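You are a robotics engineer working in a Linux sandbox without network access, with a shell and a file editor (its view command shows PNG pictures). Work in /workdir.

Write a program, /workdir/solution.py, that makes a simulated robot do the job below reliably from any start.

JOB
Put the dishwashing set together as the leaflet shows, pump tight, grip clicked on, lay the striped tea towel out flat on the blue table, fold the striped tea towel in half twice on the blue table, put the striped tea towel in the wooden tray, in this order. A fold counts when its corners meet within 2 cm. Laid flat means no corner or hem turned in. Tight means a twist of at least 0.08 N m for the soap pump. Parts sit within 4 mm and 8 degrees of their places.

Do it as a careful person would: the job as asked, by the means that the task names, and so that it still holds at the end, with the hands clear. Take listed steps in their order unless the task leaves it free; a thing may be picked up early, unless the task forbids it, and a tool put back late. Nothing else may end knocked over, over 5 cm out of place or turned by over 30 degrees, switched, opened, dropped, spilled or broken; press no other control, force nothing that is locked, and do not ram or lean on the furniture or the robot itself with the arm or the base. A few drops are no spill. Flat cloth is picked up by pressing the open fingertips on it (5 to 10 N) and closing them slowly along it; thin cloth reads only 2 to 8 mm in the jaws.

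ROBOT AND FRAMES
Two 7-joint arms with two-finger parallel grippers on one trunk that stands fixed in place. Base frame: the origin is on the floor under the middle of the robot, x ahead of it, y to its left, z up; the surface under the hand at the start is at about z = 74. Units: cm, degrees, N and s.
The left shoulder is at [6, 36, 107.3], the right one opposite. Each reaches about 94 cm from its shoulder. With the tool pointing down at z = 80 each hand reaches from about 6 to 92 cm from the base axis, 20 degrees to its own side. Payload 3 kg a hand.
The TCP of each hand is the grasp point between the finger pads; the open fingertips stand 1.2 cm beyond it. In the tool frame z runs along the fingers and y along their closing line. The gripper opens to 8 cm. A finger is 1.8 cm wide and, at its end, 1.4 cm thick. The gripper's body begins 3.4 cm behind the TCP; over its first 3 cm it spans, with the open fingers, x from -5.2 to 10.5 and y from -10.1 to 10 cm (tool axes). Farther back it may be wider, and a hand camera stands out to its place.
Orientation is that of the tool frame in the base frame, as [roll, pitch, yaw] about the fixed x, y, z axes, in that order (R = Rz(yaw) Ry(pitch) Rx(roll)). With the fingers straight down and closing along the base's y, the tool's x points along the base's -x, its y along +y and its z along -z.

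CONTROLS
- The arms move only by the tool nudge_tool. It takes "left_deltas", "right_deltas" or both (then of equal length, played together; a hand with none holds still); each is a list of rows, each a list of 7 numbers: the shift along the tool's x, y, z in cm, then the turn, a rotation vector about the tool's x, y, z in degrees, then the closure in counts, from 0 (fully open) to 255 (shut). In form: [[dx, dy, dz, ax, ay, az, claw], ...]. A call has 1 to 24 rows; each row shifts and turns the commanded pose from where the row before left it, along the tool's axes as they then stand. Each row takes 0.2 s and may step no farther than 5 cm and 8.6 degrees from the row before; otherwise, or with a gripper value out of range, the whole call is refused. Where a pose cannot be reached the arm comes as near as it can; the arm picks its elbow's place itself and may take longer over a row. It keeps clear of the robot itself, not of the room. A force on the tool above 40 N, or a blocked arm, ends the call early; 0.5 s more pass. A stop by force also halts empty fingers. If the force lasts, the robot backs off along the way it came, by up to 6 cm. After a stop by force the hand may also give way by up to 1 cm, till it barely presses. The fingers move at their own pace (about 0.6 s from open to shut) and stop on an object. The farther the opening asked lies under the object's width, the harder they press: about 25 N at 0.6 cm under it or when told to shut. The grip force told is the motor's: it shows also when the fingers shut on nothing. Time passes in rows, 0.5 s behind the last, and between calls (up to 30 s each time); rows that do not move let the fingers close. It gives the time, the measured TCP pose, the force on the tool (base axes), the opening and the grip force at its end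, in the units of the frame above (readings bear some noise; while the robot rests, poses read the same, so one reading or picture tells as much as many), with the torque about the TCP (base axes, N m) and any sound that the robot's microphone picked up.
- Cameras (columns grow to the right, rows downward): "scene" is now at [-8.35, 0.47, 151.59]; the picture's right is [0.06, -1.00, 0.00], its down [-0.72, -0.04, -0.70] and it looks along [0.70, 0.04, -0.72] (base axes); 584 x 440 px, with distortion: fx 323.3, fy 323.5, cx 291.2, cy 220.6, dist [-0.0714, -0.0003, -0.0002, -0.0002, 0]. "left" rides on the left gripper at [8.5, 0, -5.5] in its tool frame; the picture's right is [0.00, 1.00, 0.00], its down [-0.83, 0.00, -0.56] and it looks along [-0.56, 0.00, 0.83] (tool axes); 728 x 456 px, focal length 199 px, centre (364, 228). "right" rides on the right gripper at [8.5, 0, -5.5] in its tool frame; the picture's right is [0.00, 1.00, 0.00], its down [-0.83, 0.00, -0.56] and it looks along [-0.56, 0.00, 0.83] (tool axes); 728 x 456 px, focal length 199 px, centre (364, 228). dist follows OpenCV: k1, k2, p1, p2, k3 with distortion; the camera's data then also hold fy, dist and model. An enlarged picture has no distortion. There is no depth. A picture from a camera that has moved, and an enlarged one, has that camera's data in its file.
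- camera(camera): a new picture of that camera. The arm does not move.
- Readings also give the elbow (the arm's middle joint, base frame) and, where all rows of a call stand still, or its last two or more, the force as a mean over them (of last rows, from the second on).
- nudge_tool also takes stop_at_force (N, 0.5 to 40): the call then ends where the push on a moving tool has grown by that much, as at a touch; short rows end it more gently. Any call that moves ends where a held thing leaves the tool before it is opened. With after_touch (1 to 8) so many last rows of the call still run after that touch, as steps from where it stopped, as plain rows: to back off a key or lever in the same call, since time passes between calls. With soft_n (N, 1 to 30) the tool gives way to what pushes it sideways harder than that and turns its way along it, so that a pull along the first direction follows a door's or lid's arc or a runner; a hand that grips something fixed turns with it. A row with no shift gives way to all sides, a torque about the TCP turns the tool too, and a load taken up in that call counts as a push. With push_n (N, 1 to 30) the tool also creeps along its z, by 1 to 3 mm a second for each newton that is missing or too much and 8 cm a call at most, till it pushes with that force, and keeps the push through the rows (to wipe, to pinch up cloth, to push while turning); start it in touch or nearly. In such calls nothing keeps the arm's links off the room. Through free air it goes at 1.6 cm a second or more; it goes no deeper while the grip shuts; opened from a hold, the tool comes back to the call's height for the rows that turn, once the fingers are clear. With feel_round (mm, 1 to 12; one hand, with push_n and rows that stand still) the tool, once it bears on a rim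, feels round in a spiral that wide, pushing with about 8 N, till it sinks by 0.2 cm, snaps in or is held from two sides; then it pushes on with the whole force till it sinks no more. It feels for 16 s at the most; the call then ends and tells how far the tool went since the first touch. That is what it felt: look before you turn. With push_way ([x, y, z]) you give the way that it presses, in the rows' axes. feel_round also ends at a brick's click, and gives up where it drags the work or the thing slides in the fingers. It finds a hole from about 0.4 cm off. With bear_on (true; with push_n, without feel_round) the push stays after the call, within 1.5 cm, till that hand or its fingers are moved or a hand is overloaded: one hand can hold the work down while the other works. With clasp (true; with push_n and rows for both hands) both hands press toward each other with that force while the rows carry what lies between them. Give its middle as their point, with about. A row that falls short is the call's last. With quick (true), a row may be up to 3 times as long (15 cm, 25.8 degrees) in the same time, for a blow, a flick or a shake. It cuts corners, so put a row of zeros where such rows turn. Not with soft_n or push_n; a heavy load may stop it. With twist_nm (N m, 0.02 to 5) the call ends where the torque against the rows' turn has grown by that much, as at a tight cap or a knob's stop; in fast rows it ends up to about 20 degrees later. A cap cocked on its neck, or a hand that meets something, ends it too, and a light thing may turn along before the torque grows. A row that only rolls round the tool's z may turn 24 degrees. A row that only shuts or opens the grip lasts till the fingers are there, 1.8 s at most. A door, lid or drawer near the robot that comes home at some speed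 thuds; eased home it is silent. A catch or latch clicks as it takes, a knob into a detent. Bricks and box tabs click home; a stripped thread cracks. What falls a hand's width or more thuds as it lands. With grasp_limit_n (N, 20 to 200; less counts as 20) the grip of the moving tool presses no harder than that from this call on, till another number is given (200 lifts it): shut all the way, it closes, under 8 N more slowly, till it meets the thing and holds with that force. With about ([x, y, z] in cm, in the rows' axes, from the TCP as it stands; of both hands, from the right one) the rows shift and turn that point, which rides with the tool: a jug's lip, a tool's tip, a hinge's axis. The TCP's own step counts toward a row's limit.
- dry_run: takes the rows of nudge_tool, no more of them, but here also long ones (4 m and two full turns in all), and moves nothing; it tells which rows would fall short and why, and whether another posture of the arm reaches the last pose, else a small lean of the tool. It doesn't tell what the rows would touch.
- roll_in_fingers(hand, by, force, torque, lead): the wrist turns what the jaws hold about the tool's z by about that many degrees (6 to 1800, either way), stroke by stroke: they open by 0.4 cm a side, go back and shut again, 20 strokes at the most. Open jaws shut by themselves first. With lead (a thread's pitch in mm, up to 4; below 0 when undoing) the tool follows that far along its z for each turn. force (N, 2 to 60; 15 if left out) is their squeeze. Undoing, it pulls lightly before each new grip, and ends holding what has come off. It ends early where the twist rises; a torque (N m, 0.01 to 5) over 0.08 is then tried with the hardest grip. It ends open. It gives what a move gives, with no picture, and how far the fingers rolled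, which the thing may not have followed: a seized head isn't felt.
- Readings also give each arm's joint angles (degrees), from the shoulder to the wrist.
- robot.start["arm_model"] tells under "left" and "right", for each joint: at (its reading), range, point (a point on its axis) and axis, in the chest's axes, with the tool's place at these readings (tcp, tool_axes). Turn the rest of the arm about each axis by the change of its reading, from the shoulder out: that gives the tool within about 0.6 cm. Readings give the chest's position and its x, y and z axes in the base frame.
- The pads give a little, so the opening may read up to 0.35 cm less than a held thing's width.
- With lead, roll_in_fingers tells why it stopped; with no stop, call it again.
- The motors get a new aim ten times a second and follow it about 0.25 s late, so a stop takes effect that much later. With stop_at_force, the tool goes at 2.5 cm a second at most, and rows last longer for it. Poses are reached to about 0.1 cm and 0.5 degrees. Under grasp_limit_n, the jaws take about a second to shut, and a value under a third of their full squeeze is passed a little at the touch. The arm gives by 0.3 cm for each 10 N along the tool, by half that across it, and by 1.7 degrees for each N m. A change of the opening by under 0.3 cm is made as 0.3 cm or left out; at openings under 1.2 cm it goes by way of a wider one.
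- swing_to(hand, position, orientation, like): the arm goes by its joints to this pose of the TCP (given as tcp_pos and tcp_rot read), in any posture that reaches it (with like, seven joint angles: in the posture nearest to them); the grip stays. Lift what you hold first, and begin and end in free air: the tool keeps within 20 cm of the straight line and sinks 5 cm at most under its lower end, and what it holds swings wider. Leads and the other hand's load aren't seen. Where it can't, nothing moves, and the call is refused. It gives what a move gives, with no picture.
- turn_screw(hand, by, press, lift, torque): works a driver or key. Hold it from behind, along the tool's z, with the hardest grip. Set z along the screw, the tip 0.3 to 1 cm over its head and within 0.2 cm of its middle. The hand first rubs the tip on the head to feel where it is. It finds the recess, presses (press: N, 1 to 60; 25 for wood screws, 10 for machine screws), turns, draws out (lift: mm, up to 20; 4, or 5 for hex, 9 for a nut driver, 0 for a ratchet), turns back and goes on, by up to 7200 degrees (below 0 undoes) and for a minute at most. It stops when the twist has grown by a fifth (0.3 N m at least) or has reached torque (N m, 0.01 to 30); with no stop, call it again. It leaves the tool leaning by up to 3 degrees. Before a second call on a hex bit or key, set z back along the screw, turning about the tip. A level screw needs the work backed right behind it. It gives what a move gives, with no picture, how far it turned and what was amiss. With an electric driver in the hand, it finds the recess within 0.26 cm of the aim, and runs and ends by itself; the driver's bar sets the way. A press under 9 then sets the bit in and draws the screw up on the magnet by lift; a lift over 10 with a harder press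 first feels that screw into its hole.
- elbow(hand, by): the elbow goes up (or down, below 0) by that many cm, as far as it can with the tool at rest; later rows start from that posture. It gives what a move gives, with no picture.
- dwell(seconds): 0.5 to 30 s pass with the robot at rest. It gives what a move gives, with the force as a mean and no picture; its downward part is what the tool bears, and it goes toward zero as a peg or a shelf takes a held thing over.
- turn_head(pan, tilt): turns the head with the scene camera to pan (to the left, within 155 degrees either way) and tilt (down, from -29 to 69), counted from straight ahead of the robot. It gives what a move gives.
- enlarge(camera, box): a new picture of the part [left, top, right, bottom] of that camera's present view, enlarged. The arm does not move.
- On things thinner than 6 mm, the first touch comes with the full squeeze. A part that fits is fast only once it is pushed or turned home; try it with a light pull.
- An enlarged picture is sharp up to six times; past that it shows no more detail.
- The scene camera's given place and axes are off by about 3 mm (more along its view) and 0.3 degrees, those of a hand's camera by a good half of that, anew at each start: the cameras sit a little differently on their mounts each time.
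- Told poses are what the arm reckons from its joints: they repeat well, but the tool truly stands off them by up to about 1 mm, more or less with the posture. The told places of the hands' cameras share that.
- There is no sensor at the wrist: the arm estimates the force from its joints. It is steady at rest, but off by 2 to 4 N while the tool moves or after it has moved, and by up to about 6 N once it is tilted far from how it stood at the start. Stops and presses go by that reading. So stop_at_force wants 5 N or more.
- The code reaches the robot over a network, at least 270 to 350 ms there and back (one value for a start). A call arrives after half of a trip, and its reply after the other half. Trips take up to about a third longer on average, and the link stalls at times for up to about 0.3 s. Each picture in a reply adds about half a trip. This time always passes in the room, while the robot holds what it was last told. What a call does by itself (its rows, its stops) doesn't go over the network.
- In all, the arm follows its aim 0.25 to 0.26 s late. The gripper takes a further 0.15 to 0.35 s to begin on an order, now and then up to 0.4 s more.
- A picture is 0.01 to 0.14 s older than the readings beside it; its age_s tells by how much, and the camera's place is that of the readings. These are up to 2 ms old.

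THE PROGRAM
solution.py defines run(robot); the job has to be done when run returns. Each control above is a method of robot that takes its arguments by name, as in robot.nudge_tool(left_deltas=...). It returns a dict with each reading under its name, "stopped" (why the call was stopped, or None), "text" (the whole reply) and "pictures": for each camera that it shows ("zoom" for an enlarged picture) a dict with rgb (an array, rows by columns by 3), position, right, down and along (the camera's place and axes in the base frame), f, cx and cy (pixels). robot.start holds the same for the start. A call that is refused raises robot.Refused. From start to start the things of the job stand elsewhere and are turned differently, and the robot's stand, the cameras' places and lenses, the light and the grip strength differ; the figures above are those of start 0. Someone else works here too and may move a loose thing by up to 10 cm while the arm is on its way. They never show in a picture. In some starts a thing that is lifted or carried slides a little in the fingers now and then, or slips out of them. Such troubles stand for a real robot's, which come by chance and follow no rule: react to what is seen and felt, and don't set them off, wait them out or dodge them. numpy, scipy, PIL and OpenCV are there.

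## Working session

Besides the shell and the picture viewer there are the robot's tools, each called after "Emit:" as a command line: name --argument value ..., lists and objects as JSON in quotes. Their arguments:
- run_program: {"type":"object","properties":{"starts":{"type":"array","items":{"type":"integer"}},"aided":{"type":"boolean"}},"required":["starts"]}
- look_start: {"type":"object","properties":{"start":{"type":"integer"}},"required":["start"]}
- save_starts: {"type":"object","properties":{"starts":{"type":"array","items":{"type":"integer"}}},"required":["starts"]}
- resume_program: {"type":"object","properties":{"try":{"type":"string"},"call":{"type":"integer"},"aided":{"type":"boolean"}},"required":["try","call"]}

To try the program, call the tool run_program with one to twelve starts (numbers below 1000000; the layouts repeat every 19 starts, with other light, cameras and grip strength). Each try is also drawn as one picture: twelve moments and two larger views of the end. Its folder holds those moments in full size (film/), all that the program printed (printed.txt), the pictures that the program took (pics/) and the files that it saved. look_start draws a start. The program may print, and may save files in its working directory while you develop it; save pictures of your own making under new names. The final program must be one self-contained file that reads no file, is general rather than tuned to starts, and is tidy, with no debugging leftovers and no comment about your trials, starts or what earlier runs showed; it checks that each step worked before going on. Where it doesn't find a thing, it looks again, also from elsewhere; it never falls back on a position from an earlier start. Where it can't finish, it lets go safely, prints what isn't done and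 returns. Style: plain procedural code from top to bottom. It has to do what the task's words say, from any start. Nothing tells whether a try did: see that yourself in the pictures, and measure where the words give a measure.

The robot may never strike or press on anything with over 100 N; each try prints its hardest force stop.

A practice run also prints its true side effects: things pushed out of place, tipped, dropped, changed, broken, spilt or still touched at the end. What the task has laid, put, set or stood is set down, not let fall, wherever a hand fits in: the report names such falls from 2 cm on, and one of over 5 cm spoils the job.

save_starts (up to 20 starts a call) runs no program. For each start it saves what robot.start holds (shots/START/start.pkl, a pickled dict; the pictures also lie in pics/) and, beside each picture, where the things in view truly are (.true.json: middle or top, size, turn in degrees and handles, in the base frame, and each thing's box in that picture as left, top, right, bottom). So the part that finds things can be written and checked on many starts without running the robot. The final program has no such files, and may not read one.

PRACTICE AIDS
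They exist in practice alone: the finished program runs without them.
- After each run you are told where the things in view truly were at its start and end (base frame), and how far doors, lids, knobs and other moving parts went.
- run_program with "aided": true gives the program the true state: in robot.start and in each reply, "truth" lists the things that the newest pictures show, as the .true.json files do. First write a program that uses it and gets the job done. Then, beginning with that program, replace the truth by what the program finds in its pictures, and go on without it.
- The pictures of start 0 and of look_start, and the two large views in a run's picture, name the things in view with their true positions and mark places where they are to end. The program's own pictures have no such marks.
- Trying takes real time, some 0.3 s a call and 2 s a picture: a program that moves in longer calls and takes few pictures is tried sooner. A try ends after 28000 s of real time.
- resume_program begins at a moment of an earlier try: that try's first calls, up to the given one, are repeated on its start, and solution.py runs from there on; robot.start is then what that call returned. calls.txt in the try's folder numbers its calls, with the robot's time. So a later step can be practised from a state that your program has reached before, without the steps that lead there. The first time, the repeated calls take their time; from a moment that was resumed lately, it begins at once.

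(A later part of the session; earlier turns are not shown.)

```bash
cd /workdir; cat src/k_fold.py src/l_run.py; cat dev/full.py dev/towel.py dev/aid.py
```

```text
# ---------------------------------------------------------------- folding the towel and putting it away

TIME_LIMIT, LAST_ATTEMPT, SETBACKS = 4000, 500, 14
CREASE_PINCH, RIDGE_PINCH, RIDGE_WIDTH, HOVER = 7.0, 5.4, 2.9, 0.45
BOTH_LAYERS, TAUT = 0.28, 1.2
FIRST_LEAD, SECOND_LEAD = 0.55, 0.25

# The way of the folded towel's closed corner into the tray: depth, width and height as for spot, and where the corner
# points. The arc swings the trailing towel round by a quarter turn, as the tray needs it.
WAY_INTO_TRAY = [(34, 12, 2.5, -55), (31, 3, 3.5, -80), (26, -13, 4, -103), (20, -17.5, 3.5, -120), (11.3, -18, 2, -143)]


def short_ends(corners):
    """The middles of the towel's two ends: the left one, then the right one."""
    return np.array(sorted([(corners[1] + corners[2]) / 2, (corners[3] + corners[0]) / 2], key=lambda end: -end[1]))


def on_middle_line(chart, place, across):
    """The point near the place that lies on the towel's long middle line, which is the border of a yellow stripe."""
    points = cloth_points(chart)
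    offsets, yellow = (points - place) @ across, read(chart, chart.yellow, points)
    near = yellow & (np.abs(offsets) < 1.5 * STRIPE_PERIOD) & (np.linalg.norm(points - place, axis=1) < 2.2 * STRIPE_PERIOD)
    stripe = np.angle(np.exp(2j * np.pi * offsets[near] / STRIPE_PERIOD).sum()) * STRIPE_PERIOD / (2 * np.pi)
    border = stripe - np.sign(offsets.mean() - offsets[yellow].mean()) * YELLOW_WIDTH / 2
    note("middle", fmt(place), "%.2f" % wrap(border, STRIPE_PERIOD))
    return place + np.clip(wrap(border, STRIPE_PERIOD), -1, 1) * across


def drape(pinches, end):
    """The hands' poses that fold the flat towel at the pinches.

    They lift it till its halves hang back to back, and lay it down by drawing it to the right, up to the end.
    It comes down at a low slope, so that its hems are swept behind it.
    """
    middle = np.mean([pinch.pose[:2, 3] for pinch in pinches.values()], axis=0)
    hanging = (LENGTH - pinches["right"].width) / 2
    turned = turn(z=wrap(90 - heading(pinches["right"].pose[:2, 1]), 180))
    stops = [(hanging + 8.5, hanging + 3), (hanging - 1.5, hanging - 2.5), (3, 2.5), (0, 1)]
    moves = [shift(z=hanging + 3)] + [shift(*end + [0, short], height) @ turned @ shift(*-middle) for short, height in stops]
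    return [{hand: leaning(hand, move @ pinch.pose) for hand, pinch in pinches.items()} for move in moves]


def awkwardness(stops):
    """How far the hands have to lean at the stops, and how far they are out of the arms' range."""
    return sum(max(1 + goals[hand][2, 2] + out_of_range(hand, goals[hand]) for goals in stops) for hand in OTHER)


def fold_across(corners):
    """Lays the flat towel's ends on each other, with the crease to the right. The nearer hand may lean out of the way."""
    near, far = sorted(corners.reshape(2, 2, 2).mean(1) + [0, FIRST_LEAD], key=lambda edge: edge[0])
    line = unit(far - near)
    across = np.array([-line[1], line[0]])
    for hand in OTHER:
        stand_back(hand)
    rated = []
    for far_hand, near_hand in OTHER.items():
        for tilt in (0, 12, 24, 36):
            pinches = {far_hand: plan_pinch(far_hand, far - 1.4 * line, across, line, 6),
                       near_hand: plan_pinch(near_hand, near + 1.5 * line, across, line, 6, best_tilt=tilt)}
            for width in (11, 16, 21, 26) if all(pinches.values()) else ():
                stops = drape(pinches, spot(WIDTH / 2 + 4, width)[:2])
                trial = [stops[0], {hand: pinch.pose for hand, pinch in pinches.items()}, *stops]
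                closer = [{**goals, near_hand: shift(*2.5 * line) @ goals[near_hand]} for goals in trial]
                rated.append((awkwardness(stops) + trial_shortfall(closer) / 4, pinches, stops))
    if not rated:
        raise Setback("the hands cannot get at the towel")
    cost, pinches, stops = min(rated, key=lambda option: option[0])
    note("fold plan", "%.2f" % cost, list(pinches), fmt(stops[-1]["left"][:2, 3], 0), fmt([option[0] for option in rated], 1))
    take_hold(pinches)
    for goals in stops:
        carry_cloth(goals, step=2.0)
    release(*pinches, wipe=(0, -4.5))


def take_ridge(pinch):
    """Gathers a ridge under the left fingertips, and shuts them on it just off the table. Gives whether they have both layers.

    Pressing all the way, they would draw in more of the upper layer than of the lower one.
    """
    if not pinch:
        raise Setback("the left hand cannot get at the towel")
    holding["left"] = pinch
    press_on({"left": pinch.pose}, RIDGE_PINCH, 5)
    note("ridge", 0)
    press_along({"left": (0, 0, 0)}, np.linspace(RIDGE_PINCH, RIDGE_WIDTH, 4)[1:], 5)
    move("left", raised(pinch.pose, tool("left")[2, 3] - pinch.pose[2, 3] + HOVER))
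    note("ridge", 1)
    caught = set_fingers("left", 0, grasp_limit_n=200) > BOTH_LAYERS
    note("ridge", 2)
    if not caught:
        press_along({"left": (0, 0, 0)}, [1, 1, *np.linspace(1, RIDGE_PINCH - 1, 4)], 5)
        move("left", raised(tool("left"), 5))
    return caught


def lay_over_edge():
    """Lifts the towel by its ridge, draws that taut so that pleats fall open, and lays it down doubled.

    The hems are hung past the table's front edge and drawn back over it, so that none gets tucked in.
    """
    line = tool("right")[:3, 3] - tool("left")[:3, 3]
    start = (tool("right")[:3, 3] - spot(0, 0))[:2]
    stops = [(depth, 26, height, 0) for depth, height in ((-3.5, 17), (-3.5, 9), (8, 3), (21, 2.5), (24.2, 1))]
    for depth, width, height, pull in [(*start, 16, 0), (*start, 16, TAUT), *stops]:
        goals = {}
        for hand, beside in (("left", np.linalg.norm(line) + pull), ("right", 0)):
            pose = turn(z=-90 - heading(line)) @ holding[hand].pose
            pose[:3, 3] = spot(depth, width + beside, height)
            goals[hand] = leaning(hand, pose)
        carry_cloth(goals, step=0.3 if pull else 2.0)
        note("layers", depth, height, opening("left"), opening("right"))
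    release("left", "right", wipe=(4.5, 0))


def fold_along(chart):
    """Lays the once folded towel's long edges on each other.

    The right hand first raises the closed end, which ridges up both layers together as far as the open end.
    """
    left, right = short_ends(oblong(chart))
    line = unit(right - left)
    across = np.array([-line[1], line[0]])
    left, right = (on_middle_line(chart, place, across) - [SECOND_LEAD, 0] for place in (left + 3.2 * line, right - 2.2 * line))
    for hand in OTHER:
        stand_back(hand)
    take_hold({"right": plan_pinch("right", right, across, line, CREASE_PINCH)}, lift=5)
    if not any(take_ridge(plan_pinch("left", left + farther * line, across, -line, RIDGE_PINCH)) for farther in (0, 3.2)):
        raise Setback("the fingers did not get both layers of the towel")
    lay_over_edge()


def see_tray():
    """Notes where the tray is now. The towel may hide much of it."""
    stand_back("left")
    for offset in ((0, 0), (-6, 8), (6, -8)):
        x, y = middle_of("tray")[:2] + offset
        if find([look_down("right", x, y, 34)], "tray", around((x, y), 14), least=CONFIRMED):
            world["tray rim"] = middle_of("tray")[1] + 11
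            return
    raise Setback("the tray was not found")


def take_all_layers(corner, inward):
    """Squeezes the corner between fingertips that graze the table on either side of it."""
    pinch = plan_pinch("right", corner + 2.1 * inward, np.array([-inward[1], inward[0]]), -inward, 8)
    if not pinch:
        raise Setback("the right hand cannot get at the towel")
    holding["right"], state["claw"]["right"] = pinch, 0
    travel("right", raised(pinch.pose, 5))
    move("right", raised(pinch.pose, 1), step=2.0)
    move("right", raised(pinch.pose, -0.6), step=0.15, stop_at_force=6)
    move("right", raised(tool("right"), 0.02))
    stopped = close_along("right", shift(*1.4 * inward) @ tool("right"), np.linspace(8, 0, 15)[1:])
    set_fingers("right", 0, grasp_limit_n=200)
    note("pinch", "right")
    if stopped or opening("right") < 0.15:
        raise Setback("the fingers got no good hold of the towel")


def put_in_tray(chart):
    """Takes the folded towel by its closed corner and draws it over the rim into the tray."""
    corners = oblong(chart)
    closed = np.argmax(corners[:, 0] - corners[:, 1])
    corner, opposite = corners[closed], corners[closed - 2]
    stand_back("left")
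    take_all_layers(corner, unit(unit(corners[closed - 1] - corner) + unit(corners[closed - 3] - corner)))
    grasp = turn(z=-heading(corner - opposite)) @ shift(*-tool("right")[:3, 3]) @ tool("right")
    carry_cloth({"right": raised(tool("right"), 2.5)}, step=1.5)
    tray = world["things"]["tray"]
    moved = shift(*tray[:2, 3]) @ turn(z=wrap(heading(tray[:2, 0]), 180)) @ shift(*-spot(20, -11)[:2])
    for depth, width, height, pointing in WAY_INTO_TRAY:
        carry_cloth({"right": leaning("right", moved @ shift(*spot(depth, width, height)) @ turn(z=pointing) @ grasp)}, step=1.5)
    move("right", raised(tool("right"), -0.8))
    set_fingers("right", 4.5)
    release("right")


def do_towel(done):
    """Looks at the towel again and again, and each time takes the next step from how it lies. Notes the steps done."""
    world["towel"] = np.zeros((0, 3))
    tried, setbacks, unsure = 0, 0, True
    while state["reading"]["t"] < TIME_LIMIT + 200 * tried and setbacks < SETBACKS:
        try:
            if unsure or tried >= 2:
                unsure = False
                see_tray()
            chart, tips = see_towel("right" if tried == 3 else "left", 0.2 + 0.4 * tried)
            corners = flat_corners(chart)
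            play = 3.0 if tried == 3 else 1.8 if state["reading"]["t"] > TIME_LIMIT - LAST_ATTEMPT else 1.0
            if tried >= 2 and lies_folded(chart, WIDTH / 2, play):
                done.add("fold")
                if over_tray(rim_points(chart), 1.5).all():
                    done.add("tray")
                    return
                tried = 3
                put_in_tray(chart)
            elif tried >= 1 and lies_folded(chart, WIDTH, play):
                tried = 2
                fold_along(chart)
            elif corners is not None:
                done.add("flat")
                tried = 1
                fold_across(corners)
            else:
                done -= {"flat", "fold"}
                tried = 0
                if not lay_by_edge(chart, tips):
                    open_out(chart, tips)
        except Setback as setback:
            note("SETBACK", setback)
            setbacks, unsure = setbacks + 1, True
            if holding:
                release(*holding)


# ---------------------------------------------------------------- the job

STEPS = {"set": "put the dishwashing set together", "flat": "lay the towel out flat", "fold": "fold the towel twice",
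         "tray": "put the towel in the tray"}


def run(robot):
    state.update(robot=robot, reading=robot.start)
    done = set()
    try:
        survey()
        assemble()
        done.add("set")
        do_towel(done)
    except Setback as setback:
        print("Stopped:", setback)
    try:
        if holding:
            release(*holding)
        if state["hold"] and "set" not in done:
            free_hand()
        for hand in PARKED:
            stand_back(hand)
    except Setback as setback:
        print("The hands could not be parked:", setback)
    for step, words in STEPS.items():
        if step not in done:
            print("Not done:", words)
import pickle, traceback
T0=time.time(); CAP=[72*60]
_note2=note
def note(kind,*a):
    if kind=='chart':
        t=tr('striped tea towel')
        pickle.dump(dict(origin=a[1].origin,cloth=np.packbits(a[1].cloth),yellow=np.packbits(a[1].yellow),shape=a[1].cloth.shape,truth=t,tray=world['things']['tray']),open('chart%02d.pkl'%NCH[0],'wb'))
        say('REAL %.0f min'%((time.time()-T0)/60))
    if kind=='seated': say('REAL %.0f min'%((time.time()-T0)/60))
    _note2(kind,*a)
_command2=command
def command(name,**k):
    if time.time()-T0>CAP[0]: raise TimeoutError
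    return _command2(name,**k)
def traced(name):
    f=globals()[name]
    def g(*a,**k):
        say('>>',name); return f(*a,**k)
    globals()[name]=g
for n in ('fold_across','fold_along','put_in_tray','open_out','spread','see_tray','assemble','do_towel'): traced(n)
NSC=[0]
def scene_shot(tag,centre):
    v=look('scene',centre,21 if tag!='fold_across' else 30)
    pickle.dump(dict(view={k:v[k] for k in('position','right','down','along','f','cx','cy','rgb','table_blueness')},tag=tag,truth=tr('striped tea towel'),chart=NCH[0]-1,table=world['table'],tray=world['things']['tray']),open('scene%02d.pkl'%NSC[0],'wb')); NSC[0]+=1
def with_shot(name):
    f=globals()[name]
    def g(a):
        for h in OTHER: stand_back(h)
        scene_shot(name,np.r_[(a if name=='fold_across' else cloth_points(a)).mean(0),74])
        if name=='put_in_tray':
            c=oblong(a); c=c[np.argmin(c[:,0]-c[:,1])]
            try:
                p=leaning('left',pointing_down([c[0]+1,c[1]-1,78.6],-45,-20)); travel('left',p); v=look('left',np.r_[c+[.7,-.7],74.4],4.5)
                pickle.dump(dict(view={k:v[k] for k in('position','right','down','along','f','cx','cy','rgb','table_blueness')},truth=tr('striped tea towel')),open('close%02d.pkl'%NSC[0],'wb'))
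                move('left',raised(tool('left'),10))
            except Setback as e: say('close',e)
        return f(a)
    globals()[name]=g
for n in ('fold_across','fold_along','put_in_tray'): with_shot(n)
_covers=covers_table
def covers_table():
    r=_covers(); say('  cover',r,tow()); return r
_run=run
def run(robot):
    global HOVER
    t=[t for t in robot.start['truth'] if t['name']=='wooden tray']
    if t and (round(t[0]['centre'][0]-20),round(t[0]['centre'][1])) in HIGH: HOVER=0.7
    state['reading']=robot.start; say('HOVER',HOVER)
    try: _run(robot)
    except TimeoutError: say('TIMEOUT')
    except Exception: say('ERR',traceback.format_exc()[-1500:])
    say('END REAL %.0f min'%((time.time()-T0)/60))
HIGH={(35,-37),(25,-37),(40,-27),(30,-37)}
import time
def tow():
    t=tr('striped tea towel')
    return (' '.join(fmt(c,1) for c in t[0]['own_corners'])+' open %s top %s D %.2f'%(t[0]['lies_open'],t[0]['top_z'],max(np.linalg.norm(np.subtract(a,b)) for a in t[0]['own_corners'] for b in t[0]['own_corners']))) if t else ''
NCH=[0]
def drawchart(view,ch,tips,half=(22,34),s=8):
    P=cloth_points(ch); c=(P.min(0)+P.max(0))/2
    G=floor_grid((c[0]-half[0],c[0]+half[0]),(c[1]-half[1],c[1]+half[1]),1/s)[::-1,::-1][:2*half[0]*s,:2*half[1]*s]+[0,0,.2]
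    im=sample(view['rgb'][:,:,::-1].copy(),project(view,G),cv2.BORDER_CONSTANT)
    px=lambda p:(int((c[1]-p[1]+half[1])*s),int((c[0]-p[0]+half[0])*s))
    for p in rim_points(ch)[::2]: cv2.circle(im,px(p),0,(255,0,0),-1)
    for t in tips:
        if t.score<.25: cv2.circle(im,px(t.place),3,(120,0,120),-1); continue
        col=(0,0,255) if t.score>CORNER_LIKE else (120,0,120)
        cv2.line(im,px(t.place),px(t.place+4*t.long),col,2); cv2.line(im,px(t.place),px(t.place+2*t.short),col,1)
        cv2.putText(im,'%d%s'%(100*t.score,'WY'[t.yellow]),px(t.place),0,.55,(0,0,0),2,cv2.LINE_AA)
    for t in tr('striped tea towel'):
        for k,q in enumerate(t['own_corners']): cv2.putText(im,str(k),(px(q)[0]-5,px(q)[1]+5),0,.55,(0,255,0),2)
    cv2.putText(im,'#%d t%d'%(NCH[0],state['reading']['t']),(3,16),0,.55,(255,255,255),1)
    cv2.imwrite('chart%02d.jpg'%NCH[0],im); NCH[0]+=1
_note=note
def note(kind,*a):
    if kind=='chart':
        say('chart #%d'%NCH[0],'area %.2f'%(a[1].cloth.sum()*CELL**2/LENGTH/WIDTH),tow()); drawchart(*a[:3])
    elif kind=='pressed': say(kind,*['%s z%.2f F%.1f'%(h[0],tool(h)[2,3],state['reading'][h+'_contact_force'][2]) for h in a])
    elif kind=='pinch': say(kind,*[opening(h) for h in a],tow())
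    elif kind=='layers': say(kind,*a,tow())
    elif kind=='ridge':
        say(kind,a[0],opening('left'),opening('right'),'z%.2f'%tool('left')[2,3],tow()); v=look('left',apply(tool('left'),[1.5,0,0.3]),5)
        cv2.imwrite('snap%03d.jpg'%NS[0],cv2.resize(v['rgb'][:,:,::-1],(480,300),interpolation=cv2.INTER_AREA)); NS[0]+=1
    elif kind=='span': say(kind,'%.1f'%a[0],state['reading']['left_contact_force'],state['reading']['right_contact_force'],tow())
    else: _note(kind,*a)
def true_world(T):
    t=[t.get('centre') or t['top'] for t in T if t['name'] in('tray','wooden tray')][0]; W=world['things']; W.clear()
    world['table']=(t[0]-20.1,t[0]+39.9),(t[1]-23,t[1]+97); W['tray']=shift(t[0],t[1],74); world['tray rim']=t[1]+11
    for t in T:
        if t['name']=='leaflet': W['leaflet']=shift(*t['centre'][:2],74)@turn(z=t['yaw']+90)@shift(x=-9.65)
        if t['name']=='pump stand': W['stand']=shift(*t['centre'][:2],74)@turn(z=t['yaw'])
def fresh_lenses():
    P={c:state['robot'].camera(camera=c) for c in('scene','left','right')}
    state['reading']=dict(state['reading'],pictures={c:P[c]['pictures'][c] for c in P}); learn_lenses()
    return [t for c in P for t in P[c]['truth']]
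def clear_table():
    """dev only: throws the parts off to the left"""
    play({hand: between(hand, tool(hand), PARKED[hand], count=24) for hand in PARKED})
    T=state['robot'].camera(camera='scene')['truth']; true_world(T); ty=world['things']['tray'][1,3]; f=world['table'][0][0]
    L=[t for t in T if t['name'] in TRUE.values() and t['name'] not in('wooden tray','pump stand') and (t['centre'][1]-ty<68 or 'organ' in t['name'])]
    for t in sorted(L,key=lambda t:-t['centre'][2]):
        c=np.array(t['centre']); yaw=t['yaw']; z=max(2*c[2]-74-1.8,75.5)
        if 'organ' in t['name']: c[:2]+=2.1*turn(z=yaw)[:2,0]; yaw+=90; z=76.6
        if 'pad' in t['name']: z=78
        if 'pump' in t['name']: z=76
        yaw=wrap(yaw+45,180)-45
        state['claw']['left']=claw_for(4 if 'organ' in t['name'] else 7.5)
        move('left',reaching('left',np.r_[c[:2],96],yaw),reaching('left',np.r_[c[:2],z],yaw)); set_fingers('left',0)
        move('left',reaching('left',np.r_[c[:2],96],yaw),reaching('left',np.array([max(f-8,22),ty+112,96]),-20)); set_fingers('left',8)
def clear_parts():
    """dev only: throws the loose parts off to the left and pretends they are seated"""
    ty=world['things']['tray'][1,3]; f=world['table'][0][0]
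    park('left'); T=state['robot'].camera(camera='scene')['truth']
    for n in SEATS:
        t=truth_of(n,world['things'][n])[0] if 0 else None
    L=[t for t in T if t['name'] in TRUE.values() and t['name'] not in('wooden tray','pump stand','stoneware organizer') and t['centre'][1]-ty<70]
    for t in sorted(L,key=lambda t:-t['centre'][2]):
        c=np.array(t['centre']); yaw=t['yaw']; z=max(2*c[2]-74-1.8,75.5)
        if 'pad' in t['name']: z=78
        if 'pump' in t['name']: z=76
        yaw=wrap(yaw+45,180)-45
        state['claw']['left']=claw_for(7.5)
        try:
            move('left',reaching('left',np.r_[c[:2],96],yaw),reaching('left',np.r_[c[:2],z],yaw)); set_fingers('left',0)
            move('left',reaching('left',np.r_[c[:2],96],yaw),reaching('left',np.array([max(f-8,22),ty+112,96]),-20)); set_fingers('left',8)
        except Setback as e: say('clear',e)
    for n in SEATS: world['things'][n]=seat_of(n)
NS=[0]
def snap(tag=''):
    c=np.mean([tool(h)[:3,3] for h in holding],axis=0) if holding else spot(17,22)
    c[2]=74+(c[2]-74)*.45
    v=look('scene',c,26 if len(holding)!=1 else 22); im=cv2.resize(v['rgb'][:,:,::-1],(400,300),interpolation=cv2.INTER_AREA)
    cv2.putText(im,'s%d t%d %s'%(NS[0],state['reading']['t'],tag),(3,16),0,.55,(0,0,255),2); cv2.imwrite('snap%03d.jpg'%NS[0],im); NS[0]+=1
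_carry=carry_cloth
import sys
def carry_cloth(goals,step=4.0,**o):
    if state['reading']['t']>LIMIT[0]: raise TimeoutError
    _carry(goals,step,**o); who=sys._getframe(1).f_code.co_name
    miss=[np.linalg.norm(tool(h)[:3,3]-g[:3,3]) for h,g in goals.items()]
    if max(miss)>1 and not o: say('  miss',who,fmt(miss,1))
    if who in SNAP and step<=2.0 or (who=="lay_down" and "lay_down" in SNAP and step==2.5): snap(who); say("  at",*[fmt(tool(h)[:3,3],1) for h in goals],tow(),'q',*[fmt(joints(h)[:3],0) for h in goals])
_release=release
def release(*h,**k):
    _release(*h,**k); say('released',h,k,tow())
LIMIT=[1e9]
SNAP=[]
_see=see_towel
def see_towel(*a,**k):
    if state['reading']['t']>LIMIT[0]: raise TimeoutError
    return _see(*a,**k)
NAMES={'stoneware organizer':'organizer','drain insert':'insert','amber soap bottle':'bottle','brush cup':'cup','dish soap cake':'cake','pot brush head':'brush head','pot brush grip':'brush grip','pump stand':'stand'}
def tr(name): return [t for t in state['reading']['truth'] if t['name']==name]
def brief(t): return (t['centre'],t['yaw'],t['tilt'])
def show(tag,h='left'):
    r=state['reading']; n=pose_numbers(h,tool(h))
    print(tag,'t',r['t'],np.round(n,2).tolist(),'F',r[h+'_contact_force'],'T',r[h+'_ft_torque'],'w',r[h+'_grip_width'],r[h+'_gripper_force'],r['stopped'] or '',[l for l in r['text'].split('\n') if 'sound' in l or 'heard' in l or 'felt' in l] or '')
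def joints(h='left'): return state['reading'][h+'_joint angles']
def zoom_box(c,P,rad,W,H):
    u,v=project(c,P); z=(np.array(P)-c['position'])@c['along']
    hh=min(max(c['f']*rad/z,H/12),H/2); hw=hh*W/H
    u=np.clip(u,hw,W-hw); v=np.clip(v,hh,H-hh)
    return [int(b) for b in (u-hw,v-hh,u+hw,v+hh)]
def zoom_hand(h,P,rad):
    T=tool(h); R=T[:3,:3]
    c=dict(position=apply(T,[8.5,0,-5.5]),right=R@[0,1,0],down=R@[-.827,0,-.562],along=R@[-.562,0,.827],f=198.9,cx=364,cy=228)
    return state['robot'].enlarge(camera=h,box=zoom_box(c,P,rad,728,456))['pictures']['zoom']
def zoom_scene(P,rad):
    c={k:np.array(v) for k,v in state['scene'].items() if k in('position','right','down','along','f','cx','cy')}
    return state['robot'].enlarge(camera='scene',box=zoom_box(c,P,rad,584,440))['pictures']['zoom']
def aided_world():
    W=world['things']; W.clear(); pads=[]
    for t in state['reading']['truth']:
        if t['name'] in NAMES: W[NAMES[t['name']]]=shift(*t['centre'][:2],t['foot_top_z'][0])@turn(z=t['yaw'])
        if t['name']=='scouring pad': pads.append(shift(*t['centre'][:2],t['foot_top_z'][0])@turn(z=t['yaw']))
        if t['name']=='leaflet':
            F=shift(*t['centre'][:2],74)@turn(z=t['yaw'])
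            world['fixed']=apply(F,[[a,-9.65+s*.4,s] for a in np.arange(-21,21.1,1.) for s in np.arange(0,26.6,1.)])
        if t['name']=='striped tea towel':
            c=np.array(t['corners'])[:,:2]; m=c.mean(0)
            world['towel']=np.array([[*(m+(a+(b-a)*s-m)*k),74+h] for a,b in zip(c,np.roll(c,1,0)) for s in np.linspace(0,1,12) for k,h in ((1,1),(1,3),(.7,5),(.3,7))])
    if len(pads)==2: W['pink pad'],W['blue pad']=pads
    for t in tr('soap pump'): state['pump']=t
def begin(robot):
    state['robot']=robot; state['reading']=robot.start
    if 'scene' in robot.start.get('pictures',{}): state['scene']=robot.start['pictures']['scene']
    for h in ('left','right'):
        state['claw'][h]=claw_for(opening(h)) if robot.start[h+'_gripper_force']<5 else 255
TRUE={v:k for k,v in NAMES.items()}; TRUE.update({'pink pad':'scouring pad','blue pad':'scouring pad','pump':'soap pump','tray':'wooden tray'})
VERB={'find':0,'recheck':0,'plan':0,'grip':0,'above':0}
def truth_of(name,frame):
    c=middle_of(name,frame); T=[t for t in state['reading'].get('truth',[]) if t['name']==TRUE.get(name) and 'centre' in t]
    return (min(T,key=lambda t:np.linalg.norm(c-t['centre'])),c) if T else (None,c)
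def err(name,frame):
    if frame is None: return 'none'
    t,c=truth_of(name,frame)
    if t is None: return '@'+fmt(c)
    e=c-t['centre']; s='e'+fmt(e@tool('left')[:3,:3])
    if name in('organizer','insert','pink pad','blue pad'): s+=' y%.1f'%wrap(heading(frame[:,0])-t['yaw'],360 if name=='organizer' else 180)
    if t['tilt']>1 : s+=' tilt%d/%d'%(t['tilt'],np.degrees(np.arccos(np.clip(frame[2,2],-1,1))))
    return s
def fmt(a,n=2): return '['+' '.join('%.*f'%(n,x) for x in np.ravel(a))+']'
LOG=open('log.txt','w')
def say(*a):
    LOG.write('%6.1f '%state['reading']['t']+' '.join(str(x) for x in a)+'\n'); LOG.flush()
def sounds():
    r=state['reading']; return {k:v for k,v in r.items() if 'sound' in k or 'heard' in k or 'felt' in k or 'feel' in k} or ''
def note(kind,*a):
    r=state['reading']
    if kind in('find','recheck','target'): say(kind,a[0],'%.2f'%a[1],err(a[0],a[2]))
    elif kind=='way':
        if a[0]<0.3 or a[1]: say(kind,'%.1f'%a[0],a[1])
    elif kind=='calibrate': say(kind,fmt(a[0][2:]),fmt(a[1],3))
    elif kind=='plan': say(kind,a[0],'%.2f'%a[1],*[fmt(pose_numbers('left',p),0) for p in a[2:]])
    elif kind=='verify': say(kind,a[0],'%.2f'%a[1],err(a[0],a[2]),'off',fmt(a[3]),'lean %.2f %.0f'%a[4:])
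    elif kind=='grip': say(kind,a[0],opening('left'),r['left_gripper_force'],'q',fmt(joints(),0))
    elif kind=='held':
        name,kept,score,d=a; H=tool('left'); say(kind,name,'w',opening('left'),'kin',err(name,H@state['held']),'%.2f %.2f slide %.2f'%(kept,score,d))
    elif kind in('above','lowered','seated','feel'):
        t,_=truth_of(a[0],world['things'][a[0]] if kind=='seated' else tool('left')@state['held']); o=tr('stoneware organizer'); rel=''
        if t and o: rel=fmt(apply(inverse(shift(*o[0]['centre'][:2],74)@turn(z=o[0]['yaw'])),t['centre']))+' yaw %d tilt %d'%(t['yaw']-o[0]['yaw'],t['tilt'])
        say(kind,a[0],*['%.2f'%x for x in a[1:]],rel,'F',r['left_contact_force'],(r['stopped'] or '')[:50])
    else: say(kind,*a)
_command=command
def command(name,**k):
    r=_command(name,**k)
    extra=[l for l in r.get('text','').split('\n') if any(w in l for w in('sound','heard','click','thud','crack','left the','short'))]
    if extra or (r.get('stopped') and 'stop_at_force' not in k): say('   !',name,(r.get('stopped') or '')[:130],[e[:150] for e in extra if not e.startswith('stopped')])
    return r
```

```bash
cd /workdir; cat src/a_geom.py src/d_motion.py src/e_plan.py src/f_atowel.py; cat tl.py ch.sh /tmp/t30.py /tmp/t31.py /tmp/t32.py
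```

```text
import re
from collections import namedtuple

import cv2
import numpy as np
from scipy import ndimage
from scipy.spatial import cKDTree
from scipy.spatial.transform import Rotation

TABLE = 74.0
RANDOM = np.random.default_rng(0)


# ---------------------------------------------------------------- frames (4 x 4, cm and degrees)

def shift(x=0.0, y=0.0, z=0.0):
    frame = np.eye(4)
    frame[:3, 3] = x, y, z
    return frame


def turn(x=0.0, y=0.0, z=0.0):
    """The frame turned by a rotation vector."""
    frame = np.eye(4)
    frame[:3, :3] = Rotation.from_rotvec([x, y, z], degrees=True).as_matrix()
    return frame


def inverse(frame):
    return np.linalg.inv(frame)


def apply(frame, points):
    return np.asarray(points, float) @ frame[:3, :3].T + frame[:3, 3]


def unit(vectors):
    return vectors / (np.linalg.norm(vectors, axis=-1, keepdims=True) + 1e-9)


def wrap(angle, period=360.0):
    return (angle + period / 2) % period - period / 2


def heading(vector):
    return np.degrees(np.arctan2(vector[1], vector[0]))


def rotation_vector(frame):
    return Rotation.from_matrix(frame[:3, :3]).as_rotvec(degrees=True)


def pointing_down(position, yaw=0.0, tilt=0.0, side=0.0):
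    """A tool pose. At yaw 0 the camera is on the robot's side; a tilt above 0 raises the camera."""
    return shift(*position) @ turn(z=yaw) @ turn(y=180) @ turn(y=tilt) @ turn(x=side)


# ---------------------------------------------------------------- shapes

RING_ANGLES = np.radians(np.concatenate([90 * k + np.linspace(0, 90, 9) for k in range(4)]))
RING_CORNERS = np.repeat([[1, 1], [-1, 1], [-1, -1], [1, -1]], 9, axis=0)


def ring(z, half_x, half_y, radius):
    """The points round a level rectangle with rounded corners."""
    flat = RING_CORNERS * [half_x - radius, half_y - radius] + radius * np.c_[np.cos(RING_ANGLES), np.sin(RING_ANGLES)]
    return np.c_[flat, np.full(len(flat), z)]


def solid(sections, place=np.eye(4)):
    """A body through cross-sections of rising z, each (z, radius) or (z, half x, half y, corner radius)."""
    sections = np.array([(z, *size) if len(size) == 3 else (z, *size * 3) for z, *size in sections], float)
    capped = [(sections[0, 0], 0, 0, 0), *sections, (sections[-1, 0], 0, 0, 0)]
    rings = np.array([ring(*section) for section in capped])
    angles = RING_ANGLES + wrap(np.roll(RING_ANGLES, -1) - RING_ANGLES, 2 * np.pi) / 2
    outward = np.c_[np.cos(angles), np.sin(angles), 0 * angles]
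    middles = (rings + np.roll(rings, -1, 1)) / 2
    rise = np.diff(middles, axis=0)
    normals = unit(outward * rise[..., 2:] - [0, 0, 1] * (rise * outward).sum(-1, keepdims=True))
    return dict(sections=sections, inward=inverse(place), rings=apply(place, rings),
                normals=normals @ place[:3, :3].T, middles=apply(place, (middles[1:] + middles[:-1]) / 2))


def box(x, y, z, radius=0.02):
    half = (x[1] - x[0]) / 2, (y[1] - y[0]) / 2, radius
    return solid([(z[0], *half), (z[1], *half)], shift(np.mean(x), np.mean(y)))


def distance(solids, points):
    """About how far the points lie outside the solids (below 0: inside)."""
    nearest = np.full(points.shape[:-1], np.inf)
    for body in solids:
        x, y, z = np.moveaxis(apply(body["inward"], points), -1, 0)
        heights = body["sections"][:, 0]
        half_x, half_y, radius = (np.interp(z, heights, body["sections"][:, k]) for k in (1, 2, 3))
        dx, dy = np.abs(x) - half_x + radius, np.abs(y) - half_y + radius
        flat = np.hypot(np.maximum(dx, 0), np.maximum(dy, 0)) + np.minimum(np.maximum(dx, dy), 0) - radius
        dz = np.maximum(heights[0] - z, z - heights[-1])
        outside = np.hypot(np.maximum(flat, 0), np.maximum(dz, 0))
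        nearest = np.minimum(nearest, outside + np.minimum(np.maximum(flat, dz), 0))
    return nearest


def along_segments(starts, ends, spacing):
    """Evenly spaced points on line segments, and the segments' directions there."""
    lengths = np.linalg.norm(ends - starts, axis=1)
    total = np.cumsum(lengths)
    marks = np.arange(spacing / 2, total[-1], spacing)
    index = np.searchsorted(total, marks)
    ways = unit(ends - starts)[index]
    return ends[index] - ways * (total[index] - marks)[:, None], ways


def surface(solids, spacing):
    """Points all over the solids."""
    points = []
    for body in solids:
        for lower, upper in zip(body["rings"], body["rings"][1:]):
            for share in np.linspace(0, 1, int(np.linalg.norm(upper - lower, axis=1).max() / spacing) + 2):
                loop = lower + share * (upper - lower)
                points += [loop[::9], along_segments(loop, np.roll(loop, -1, 0), spacing)[0]]
    points = np.concatenate(points)
    return points[np.unique(np.round(points / spacing * 1.5), axis=0, return_index=True)[1]]


def model(solids, lines=(), spacing=0.5):
    """A thing's shape, from its foot up. Lines are rims that show on its faces."""
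    return dict(solids=solids, lines=list(lines), points=surface(solids, spacing))


# ---------------------------------------------------------------- moving the arms

SHOULDERS = {"left": np.array([6.0, 36.0]), "right": np.array([6.0, -36.0])}
SHOULDER_HEIGHT = 107.3
EASY_YAW = {"left": -45.0, "right": 45.0}
state = {"robot": None, "reading": None, "claw": {"left": 0, "right": 0}, "heard": "", "hold": None}


class Setback(Exception):
    """A step did not work as it should."""


def command(name, **arguments):
    try:
        reply = getattr(state["robot"], name)(**arguments)
    except state["robot"].Refused as refusal:
        raise Setback(f"a move was refused: {refusal}") from None
    if "left_tcp_pos" in reply:
        state["reading"] = reply
        state["heard"] += "".join(line for line in reply["text"].splitlines() if line.startswith("heard"))
    return reply


def tool(hand):
    frame = shift(*state["reading"][hand + "_tcp_pos"])
    frame[:3, :3] = Rotation.from_euler("xyz", state["reading"][hand + "_tcp_rot"], degrees=True).as_matrix()
    return frame


def opening(hand):
    return state["reading"][hand + "_grip_width"]


def raised(frame, height):
    return shift(z=height) @ frame


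def wrist_turn(hand, frame):
    """How far the pose's yaw lies from the middle of the wrist's range."""
    return wrap(heading(frame[:3, 1]) - 90 - heading(frame[:2, 3] - SHOULDERS[hand]) - EASY_YAW[hand])


def arm_stretch(hand, frame):
    """How far the wrist is from the shoulder at this pose. The arm manages about 21 to 71 cm."""
    x, y, z = apply(inverse(frame), [*SHOULDERS[hand], SHOULDER_HEIGHT])
    return np.hypot(np.hypot(x, y) - 8.8, z + 20.7)


def pose_numbers(hand, frame):
    """The position, yaw, tilt and side tilt of a pose, with the yaw counted within the wrist's range."""
    yaw, tilt, side = Rotation.from_matrix((frame @ turn(y=180))[:3, :3]).as_euler("ZYX", degrees=True)
    middle = heading(frame[:2, 3] - SHOULDERS[hand]) + EASY_YAW[hand]
    return np.r_[frame[:3, 3], middle + wrap(yaw - middle), tilt, -side]


def between(hand, start, goal, step=4.5, count=None):
    """Evenly spaced poses after start, up to goal."""
    first, last = pose_numbers(hand, start), pose_numbers(hand, goal)
    change = last - first
    count = count or int(max(np.linalg.norm(change[:3]) / step, np.abs(change[3:]).sum() / 8)) + 1
    return [pointing_down(numbers[:3], *numbers[3:]) for numbers in np.linspace(first, last, count + 1)[1:]]


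def through(hand, goals, step=4.5):
    """Poses from the present one through all the goals."""
    stops = [tool(hand), *goals]
    return [pose for start, goal in zip(stops, stops[1:]) for pose in between(hand, start, goal, step)]


def rows_for(hand, poses):
    steps = [inverse(start) @ goal for start, goal in zip([tool(hand), *poses], poses)]
    return [[*map(float, step[:3, 3]), *map(float, rotation_vector(step)), state["claw"][hand]] for step in steps]


def play(paths, **options):
    """Sends each hand along its poses. Gives why it stopped early, or None."""
    for first in range(0, len(next(iter(paths.values()))), 24):
        rows = {hand + "_deltas": rows_for(hand, poses[first:first + 24]) for hand, poses in paths.items()}
        for row, *_ in rows.values():
            row[:6] = (row[:6] / np.max([1, np.linalg.norm(row[:3]) / 4.9, np.linalg.norm(row[3:6]) / 8.5])).tolist()
        stopped = command("nudge_tool", **rows, **options)["stopped"]
        if stopped:
            return stopped
    return None


def move(hand, *goals, step=4.5, **options):
    return play({hand: through(hand, goals, step)}, **options)


def claw_for(width):
    return int(round(np.clip(255 * (1 - width / 8), 0, 255)))


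def set_fingers(hand, width, **options):
    state["claw"][hand] = claw_for(width)
    command("nudge_tool", **{hand + "_deltas": [[0, 0, 0, 0, 0, 0, state["claw"][hand]]]}, **options)
    return opening(hand)


def trial_shortfall(stops):
    """By how much the hands would miss their way if they went through the stops together."""
    paths = {hand: [tool(hand)] for hand in stops[0]}
    for goals in stops:
        for hand, goal in goals.items():
            paths[hand] += between(hand, paths[hand][-1], goal, count=24 // len(stops))
    reply = state["robot"].dry_run(**{hand + "_deltas": rows_for(hand, poses[1:]) for hand, poses in paths.items()})["text"]
    note("trial", reply.replace("\n", " | ")[:300])
    return sum(map(float, re.findall(r"short by ([\d.]+) cm", reply)))


# ---------------------------------------------------------------- keeping clear of things

# Boxes in the tool frame, each (lowest corner, highest corner).
HAND_BOXES = [((-1.7, -10.2, -5.0), (1.7, 10.2, -3.4)), ((-2.4, -10.2, -8.0), (2.4, 10.2, -5.0)),
              ((-3.2, -10.2, -11.5), (3.2, 10.2, -8.0)), ((-5.2, -1.7, -8.9), (0.0, 1.7, -4.3)),
              ((7.2, -1.5, -8.7), (11.0, 1.5, -4.5)), ((0.0, -1.5, -11.5), (9.0, 1.5, -6.4)),
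              ((-4.6, -4.6, -16.0), (4.6, 4.6, -11.5)), ((-6.0, -6.0, -27.0), (6.0, 6.0, -16.0))]
FINGER_STEPS = [(-0.3, 1.2, 1.5), (-1.8, -0.3, 2.0), (-3.4, -1.8, 2.6)]
CORNERS = np.array([[x, y, z] for x in (0, 1) for y in (0, 1) for z in (0, 1)])
world = {"things": {}, "table": None, "towel": np.zeros((0, 3)), "seated": []}


def finger_boxes(narrowest, widest):
    """The room that the fingers take up between two openings."""
    return [((-0.9, min(inner, outer), back), (0.9, max(inner, outer), front))
            for back, front, thickness in FINGER_STEPS
            for inner, outer in np.outer([-1, 1], [narrowest / 2, widest / 2 + thickness])]


def obstacles(*but):
    things = [apply(frame, MODELS[name]["points"]) for name, frame in world["things"].items() if name not in but]
    return np.concatenate([world["towel"], *things])


def clearance(pose, boxes, points):
    """The least gap between the boxes at this tool pose and the points, up to 3 cm."""
    low, high = np.moveaxis(np.array(boxes, float), 1, 0)
    local = apply(inverse(pose), points)
    local = local[((local > low.min(0) - 3) & (local < high.max(0) + 3)).all(1)]
    beyond = np.maximum(low[:, None] - local, local - high[:, None])
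    return (np.linalg.norm(np.maximum(beyond, 0), axis=-1) + np.minimum(beyond.max(-1), 0)).min(initial=3.0)


def height_over_table(pose, boxes):
    low, high = np.moveaxis(np.array(boxes, float), 1, 0)
    return apply(pose, low[:, None] + CORNERS * (high - low)[:, None])[..., 2].min() - TABLE


def room_at(pose, fingers, points, own=np.zeros((0, 3))):
    """The least gap round the hand at a pose and on its way in. Only the fingers may touch the own points."""
    gaps = [height_over_table(pose, HAND_BOXES), height_over_table(pose, fingers) + 0.8,
            clearance(pose, HAND_BOXES, own) + 0.8]
    for back in (0, 2.5, 5, 7.5):
        if min(gaps) > 0:
            gaps.append(clearance(pose @ shift(z=-back), HAND_BOXES + fingers, points))
    return min(gaps)


def way_over(hand, start, goal, boxes, points):
    """Stops from start to goal that lead up, across and down, no higher and no farther round than is needed to pass the points."""
    best = None
    sideways = np.cross([0, 0, 1], unit(goal[:3, 3] - start[:3, 3]))
    for detour in (0, 9, -9, 18, -18):
        for height in min(start[2, 3], goal[2, 3]) + np.arange(0, 24, 2.0):
            up, down = (raised(pose, max(height - pose[2, 3], 0)) for pose in (start, goal))
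            middle = shift(*detour * sideways) @ between(hand, up, down, count=2)[0]
            gap = min(min(clearance(pose, boxes, points), height_over_table(pose, boxes), arm_stretch(hand, pose) - 20.5)
                      for pose in between(hand, up, middle, 2.0) + between(hand, middle, down, 2.0))
            if best is None or gap > best[0] + 0.2:
                best = gap, [up, middle, down, goal]
            if gap > 1.5:
                break
        if best[0] > 1:
            break
    note("way", best[0], detour)
    return best[1]


def travel(hand, goal, load=(), but=()):
    """Takes the hand, and the load's boxes, over everything to the goal."""
    boxes = HAND_BOXES + finger_boxes(opening(hand), max(opening(hand), 8 - state["claw"][hand] * 8 / 255)) + list(load)
    stopped = move(hand, *way_over(hand, tool(hand), goal, boxes, obstacles(*but)))
    if stopped:
        raise Setback(f"the {hand} hand was stopped on its way: {stopped}")
    if np.linalg.norm(tool(hand)[:3, 3] - goal[:3, 3]) > 1.5:
        raise Setback(f"the {hand} hand fell short")


def towel_heap(view):
    """Points over the crumpled towel, for the hands to keep clear of."""
    grid = floor_grid(*world["table"], 1.0)
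    yellow = sample(likeness(view, "yellow"), project(view, grid + [0, 0, 2]), cv2.BORDER_CONSTANT) > 0.5
    labels, count = ndimage.label(ndimage.binary_dilation(yellow, iterations=2))
    heap = labels == 1 + np.bincount(labels[yellow], minlength=count + 2)[1:].argmax()
    depth = ndimage.distance_transform_edt(heap)[heap]
    return np.concatenate([grid[heap] + np.outer(share * np.minimum(depth * 1.5, 7), [0, 0, 1]) for share in (0.5, 1)])


import sys,re,glob
for s in sys.argv[2:]:
    o=[]
    L=open(f'runs/{sys.argv[1]}_start{s}/log.txt').read().split('>> do_towel')[1].split('\n')
    for l in L[1:]:
        w=l.split()
        if len(w)<2: continue
        k=w[1]
        if k=='chart': o.append(f"{w[2]}({w[4]})")
        elif k=='>>' and w[2] not in('see_tray','spread'): o.append({'open_out':'O','fold_across':'F1','fold_along':'F2','put_in_tray':'TRAY'}[w[2]]+('@%d'%float(w[0]) if w[2]!='open_out' else ''))
        elif k=='tip': o.append('t'+w[-1][-2:].replace('00','99'))
        elif k=='pinch': o.append('p'+'/'.join(x for x in w[2:4] if x[0]!='['))
        elif k=='span': o.append('S'+w[2])
        elif k=='covers': o.append('COV'+w[2])
        elif k=='ridge' and w[2]=='2': o.append('R'+w[3])
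        elif k=='SETBACK': o.append('!!'+' '.join(w[3:8]))
        elif k=='!' and '40 N' in l: o.append('40N')
        elif k=='released' and '(4.5' in l: o.append('D='+w[-1])
    print(s,' '.join(o).replace('0.','.'))
#!/bin/bash
# ch.sh RUN START [first last] [cols scale]: sheet of chart pictures
rm -f v.png; python - "$@" <<'P'
import sys,glob; from tools import *
a=sys.argv[1:]; F=[f for s in a[1].split(',') for f in sorted(glob.glob(f'runs/{a[0]}_start{s}/chart*.jpg'))[int(a[2]) if len(a)>2 else 0:int(a[3]) if len(a)>3 else 99]]
sheet(F,'v.png',int(a[4]) if len(a)>4 else 4,float(a[5]) if len(a)>5 else .65)
P
import sys; sys.path.insert(0,'/workdir')
from vt import *; import pickle
g=lib(*'abcdefghijkl'); g['note']=lambda *a:0; g['fmt']=lambda *a:''; globals().update(g)
def load(f):
    d=pickle.load(open(f,'rb')); n=np.prod(d['shape'])
    return Chart(d['origin'],*[np.unpackbits(d[k])[:n].reshape(d['shape'])>0 for k in('cloth','yellow')]),d['truth'],d
if __name__=='__main__':
  for f in sorted(glob.glob('/workdir/runs/%s_start*/chart*.pkl'%sys.argv[1])):
    ch,t,_=load(f)
    if not t or t[0]['lies_open']<0.9: continue
    if '47' in f and int(f[-6:-4])>13: continue
    tips=tips_of(ch); C=np.array(t[0]['own_corners']); o=oblong(ch); L,W=spans(ch,o)
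    print(f[-19:-4],t[0]['lies_open'],' '.join('%d%s z%.1f d%.1f'%(100*k.score,'WY'[k.yellow],c[2],np.linalg.norm(k.place-c[:2])) for c in C for k in [min(tips,key=lambda k:np.linalg.norm(k.place-c[:2]))]),'L %.1f W %.1f'%(L.min(),W.min()))
exec(open('/tmp/t30.py').read().split("if __name__")[0])
g['fmt']=lambda a,n=1:np.round(a,n).tolist(); out=[]; g['note']=lambda *a:out.append(a)
for f in sorted(glob.glob('/workdir/runs/%s_start*/chart*.pkl'%sys.argv[1])):
    ch,t,_=load(f); out.clear(); c=flat_corners(ch)
    if not t or (t[0]['lies_open']<0.9 and c is None) or ('47' in f and int(f[-6:-4])>10): continue
    C=np.array(t[0]['own_corners']); o=oblong(ch)
    print(f[-19:-4],t[0]['lies_open'],out[0][1:],c is not None,'z',[C[np.linalg.norm(C[:,:2]-p,axis=1).argmin(),2] for p in o], '' if c is None else np.round([np.linalg.norm(C[:,:2]-p,axis=1).min() for p in c],1))
world['table']=(45,105),(-55,65); world['tray rim']=-21
pin={'left':Pinch(pointing_down([77.4,3.5,75.3],-181.1,12),6,0,1),'right':Pinch(pointing_down([48.9,4.1,75.3],178.9),6,0,1)}
for G in drape(pin,spot(19.5,11)[:2]): print([ (np.round(pose_numbers(h,p)).tolist(),round(height_over_table(p,HAND_BOXES),1)) for h,p in G.items()],clearance(G['left'],HAND_BOXES,hand_points(G['right'])))
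exec(open('/tmp/t30.py').read().split("if __name__")[0])
for d in sorted(glob.glob('/workdir/runs/066_start*')):
    f=sorted(glob.glob(d+'/pics/*zoom.png'))[0]; v=as_view(tools.load(f)); s=int(d.split('start')[1])%19
    T=tools.truth(s); t=[t for t in T if t['name']=='blue table'][0]['top']; world['table']=(t[0]-30,t[0]+30),(t[1]-60,t[1]+60)
    t=[t for t in T if 'tray' in t['name']][0]; world['things'].clear(); world['things']['tray']=shift(*(t.get('centre') or t['top'])[:2],74)
    ch=chart_of(v); print(s,'%.2f %.2f'%(ch.cloth.sum()*CELL**2/1395,ch.yellow.sum()/ch.cloth.sum()),end=' | ')
print()
g['stand_back']=lambda h:0; g['trial_shortfall']=lambda s:0; g['take_hold']=lambda p:0; g['carry_cloth']=lambda *a,**k:0; g['release']=lambda *a,**k:0
g['fmt']=lambda a,n=1:np.round(a,n).tolist(); g['note']=lambda *a:print(*a[1:4],end=' ')
for f,ty in ((45,-32),(45,-42),(40,-62),(25,-32),(30,-52),(40,-27),(35,-47)):
    world['table']=(f,f+60),(ty-23,ty+97); world['tray rim']=ty+11; world['things']={'tray':shift(f+20,ty,74)}
    t0=time.time(); fold_across(np.array([spot(d,w)[:2] for d,w in((4,2.5),(4,47.5),(35,47.5),(35,2.5))])); print(f,ty,'%.1fs'%(time.time()-t0))
```

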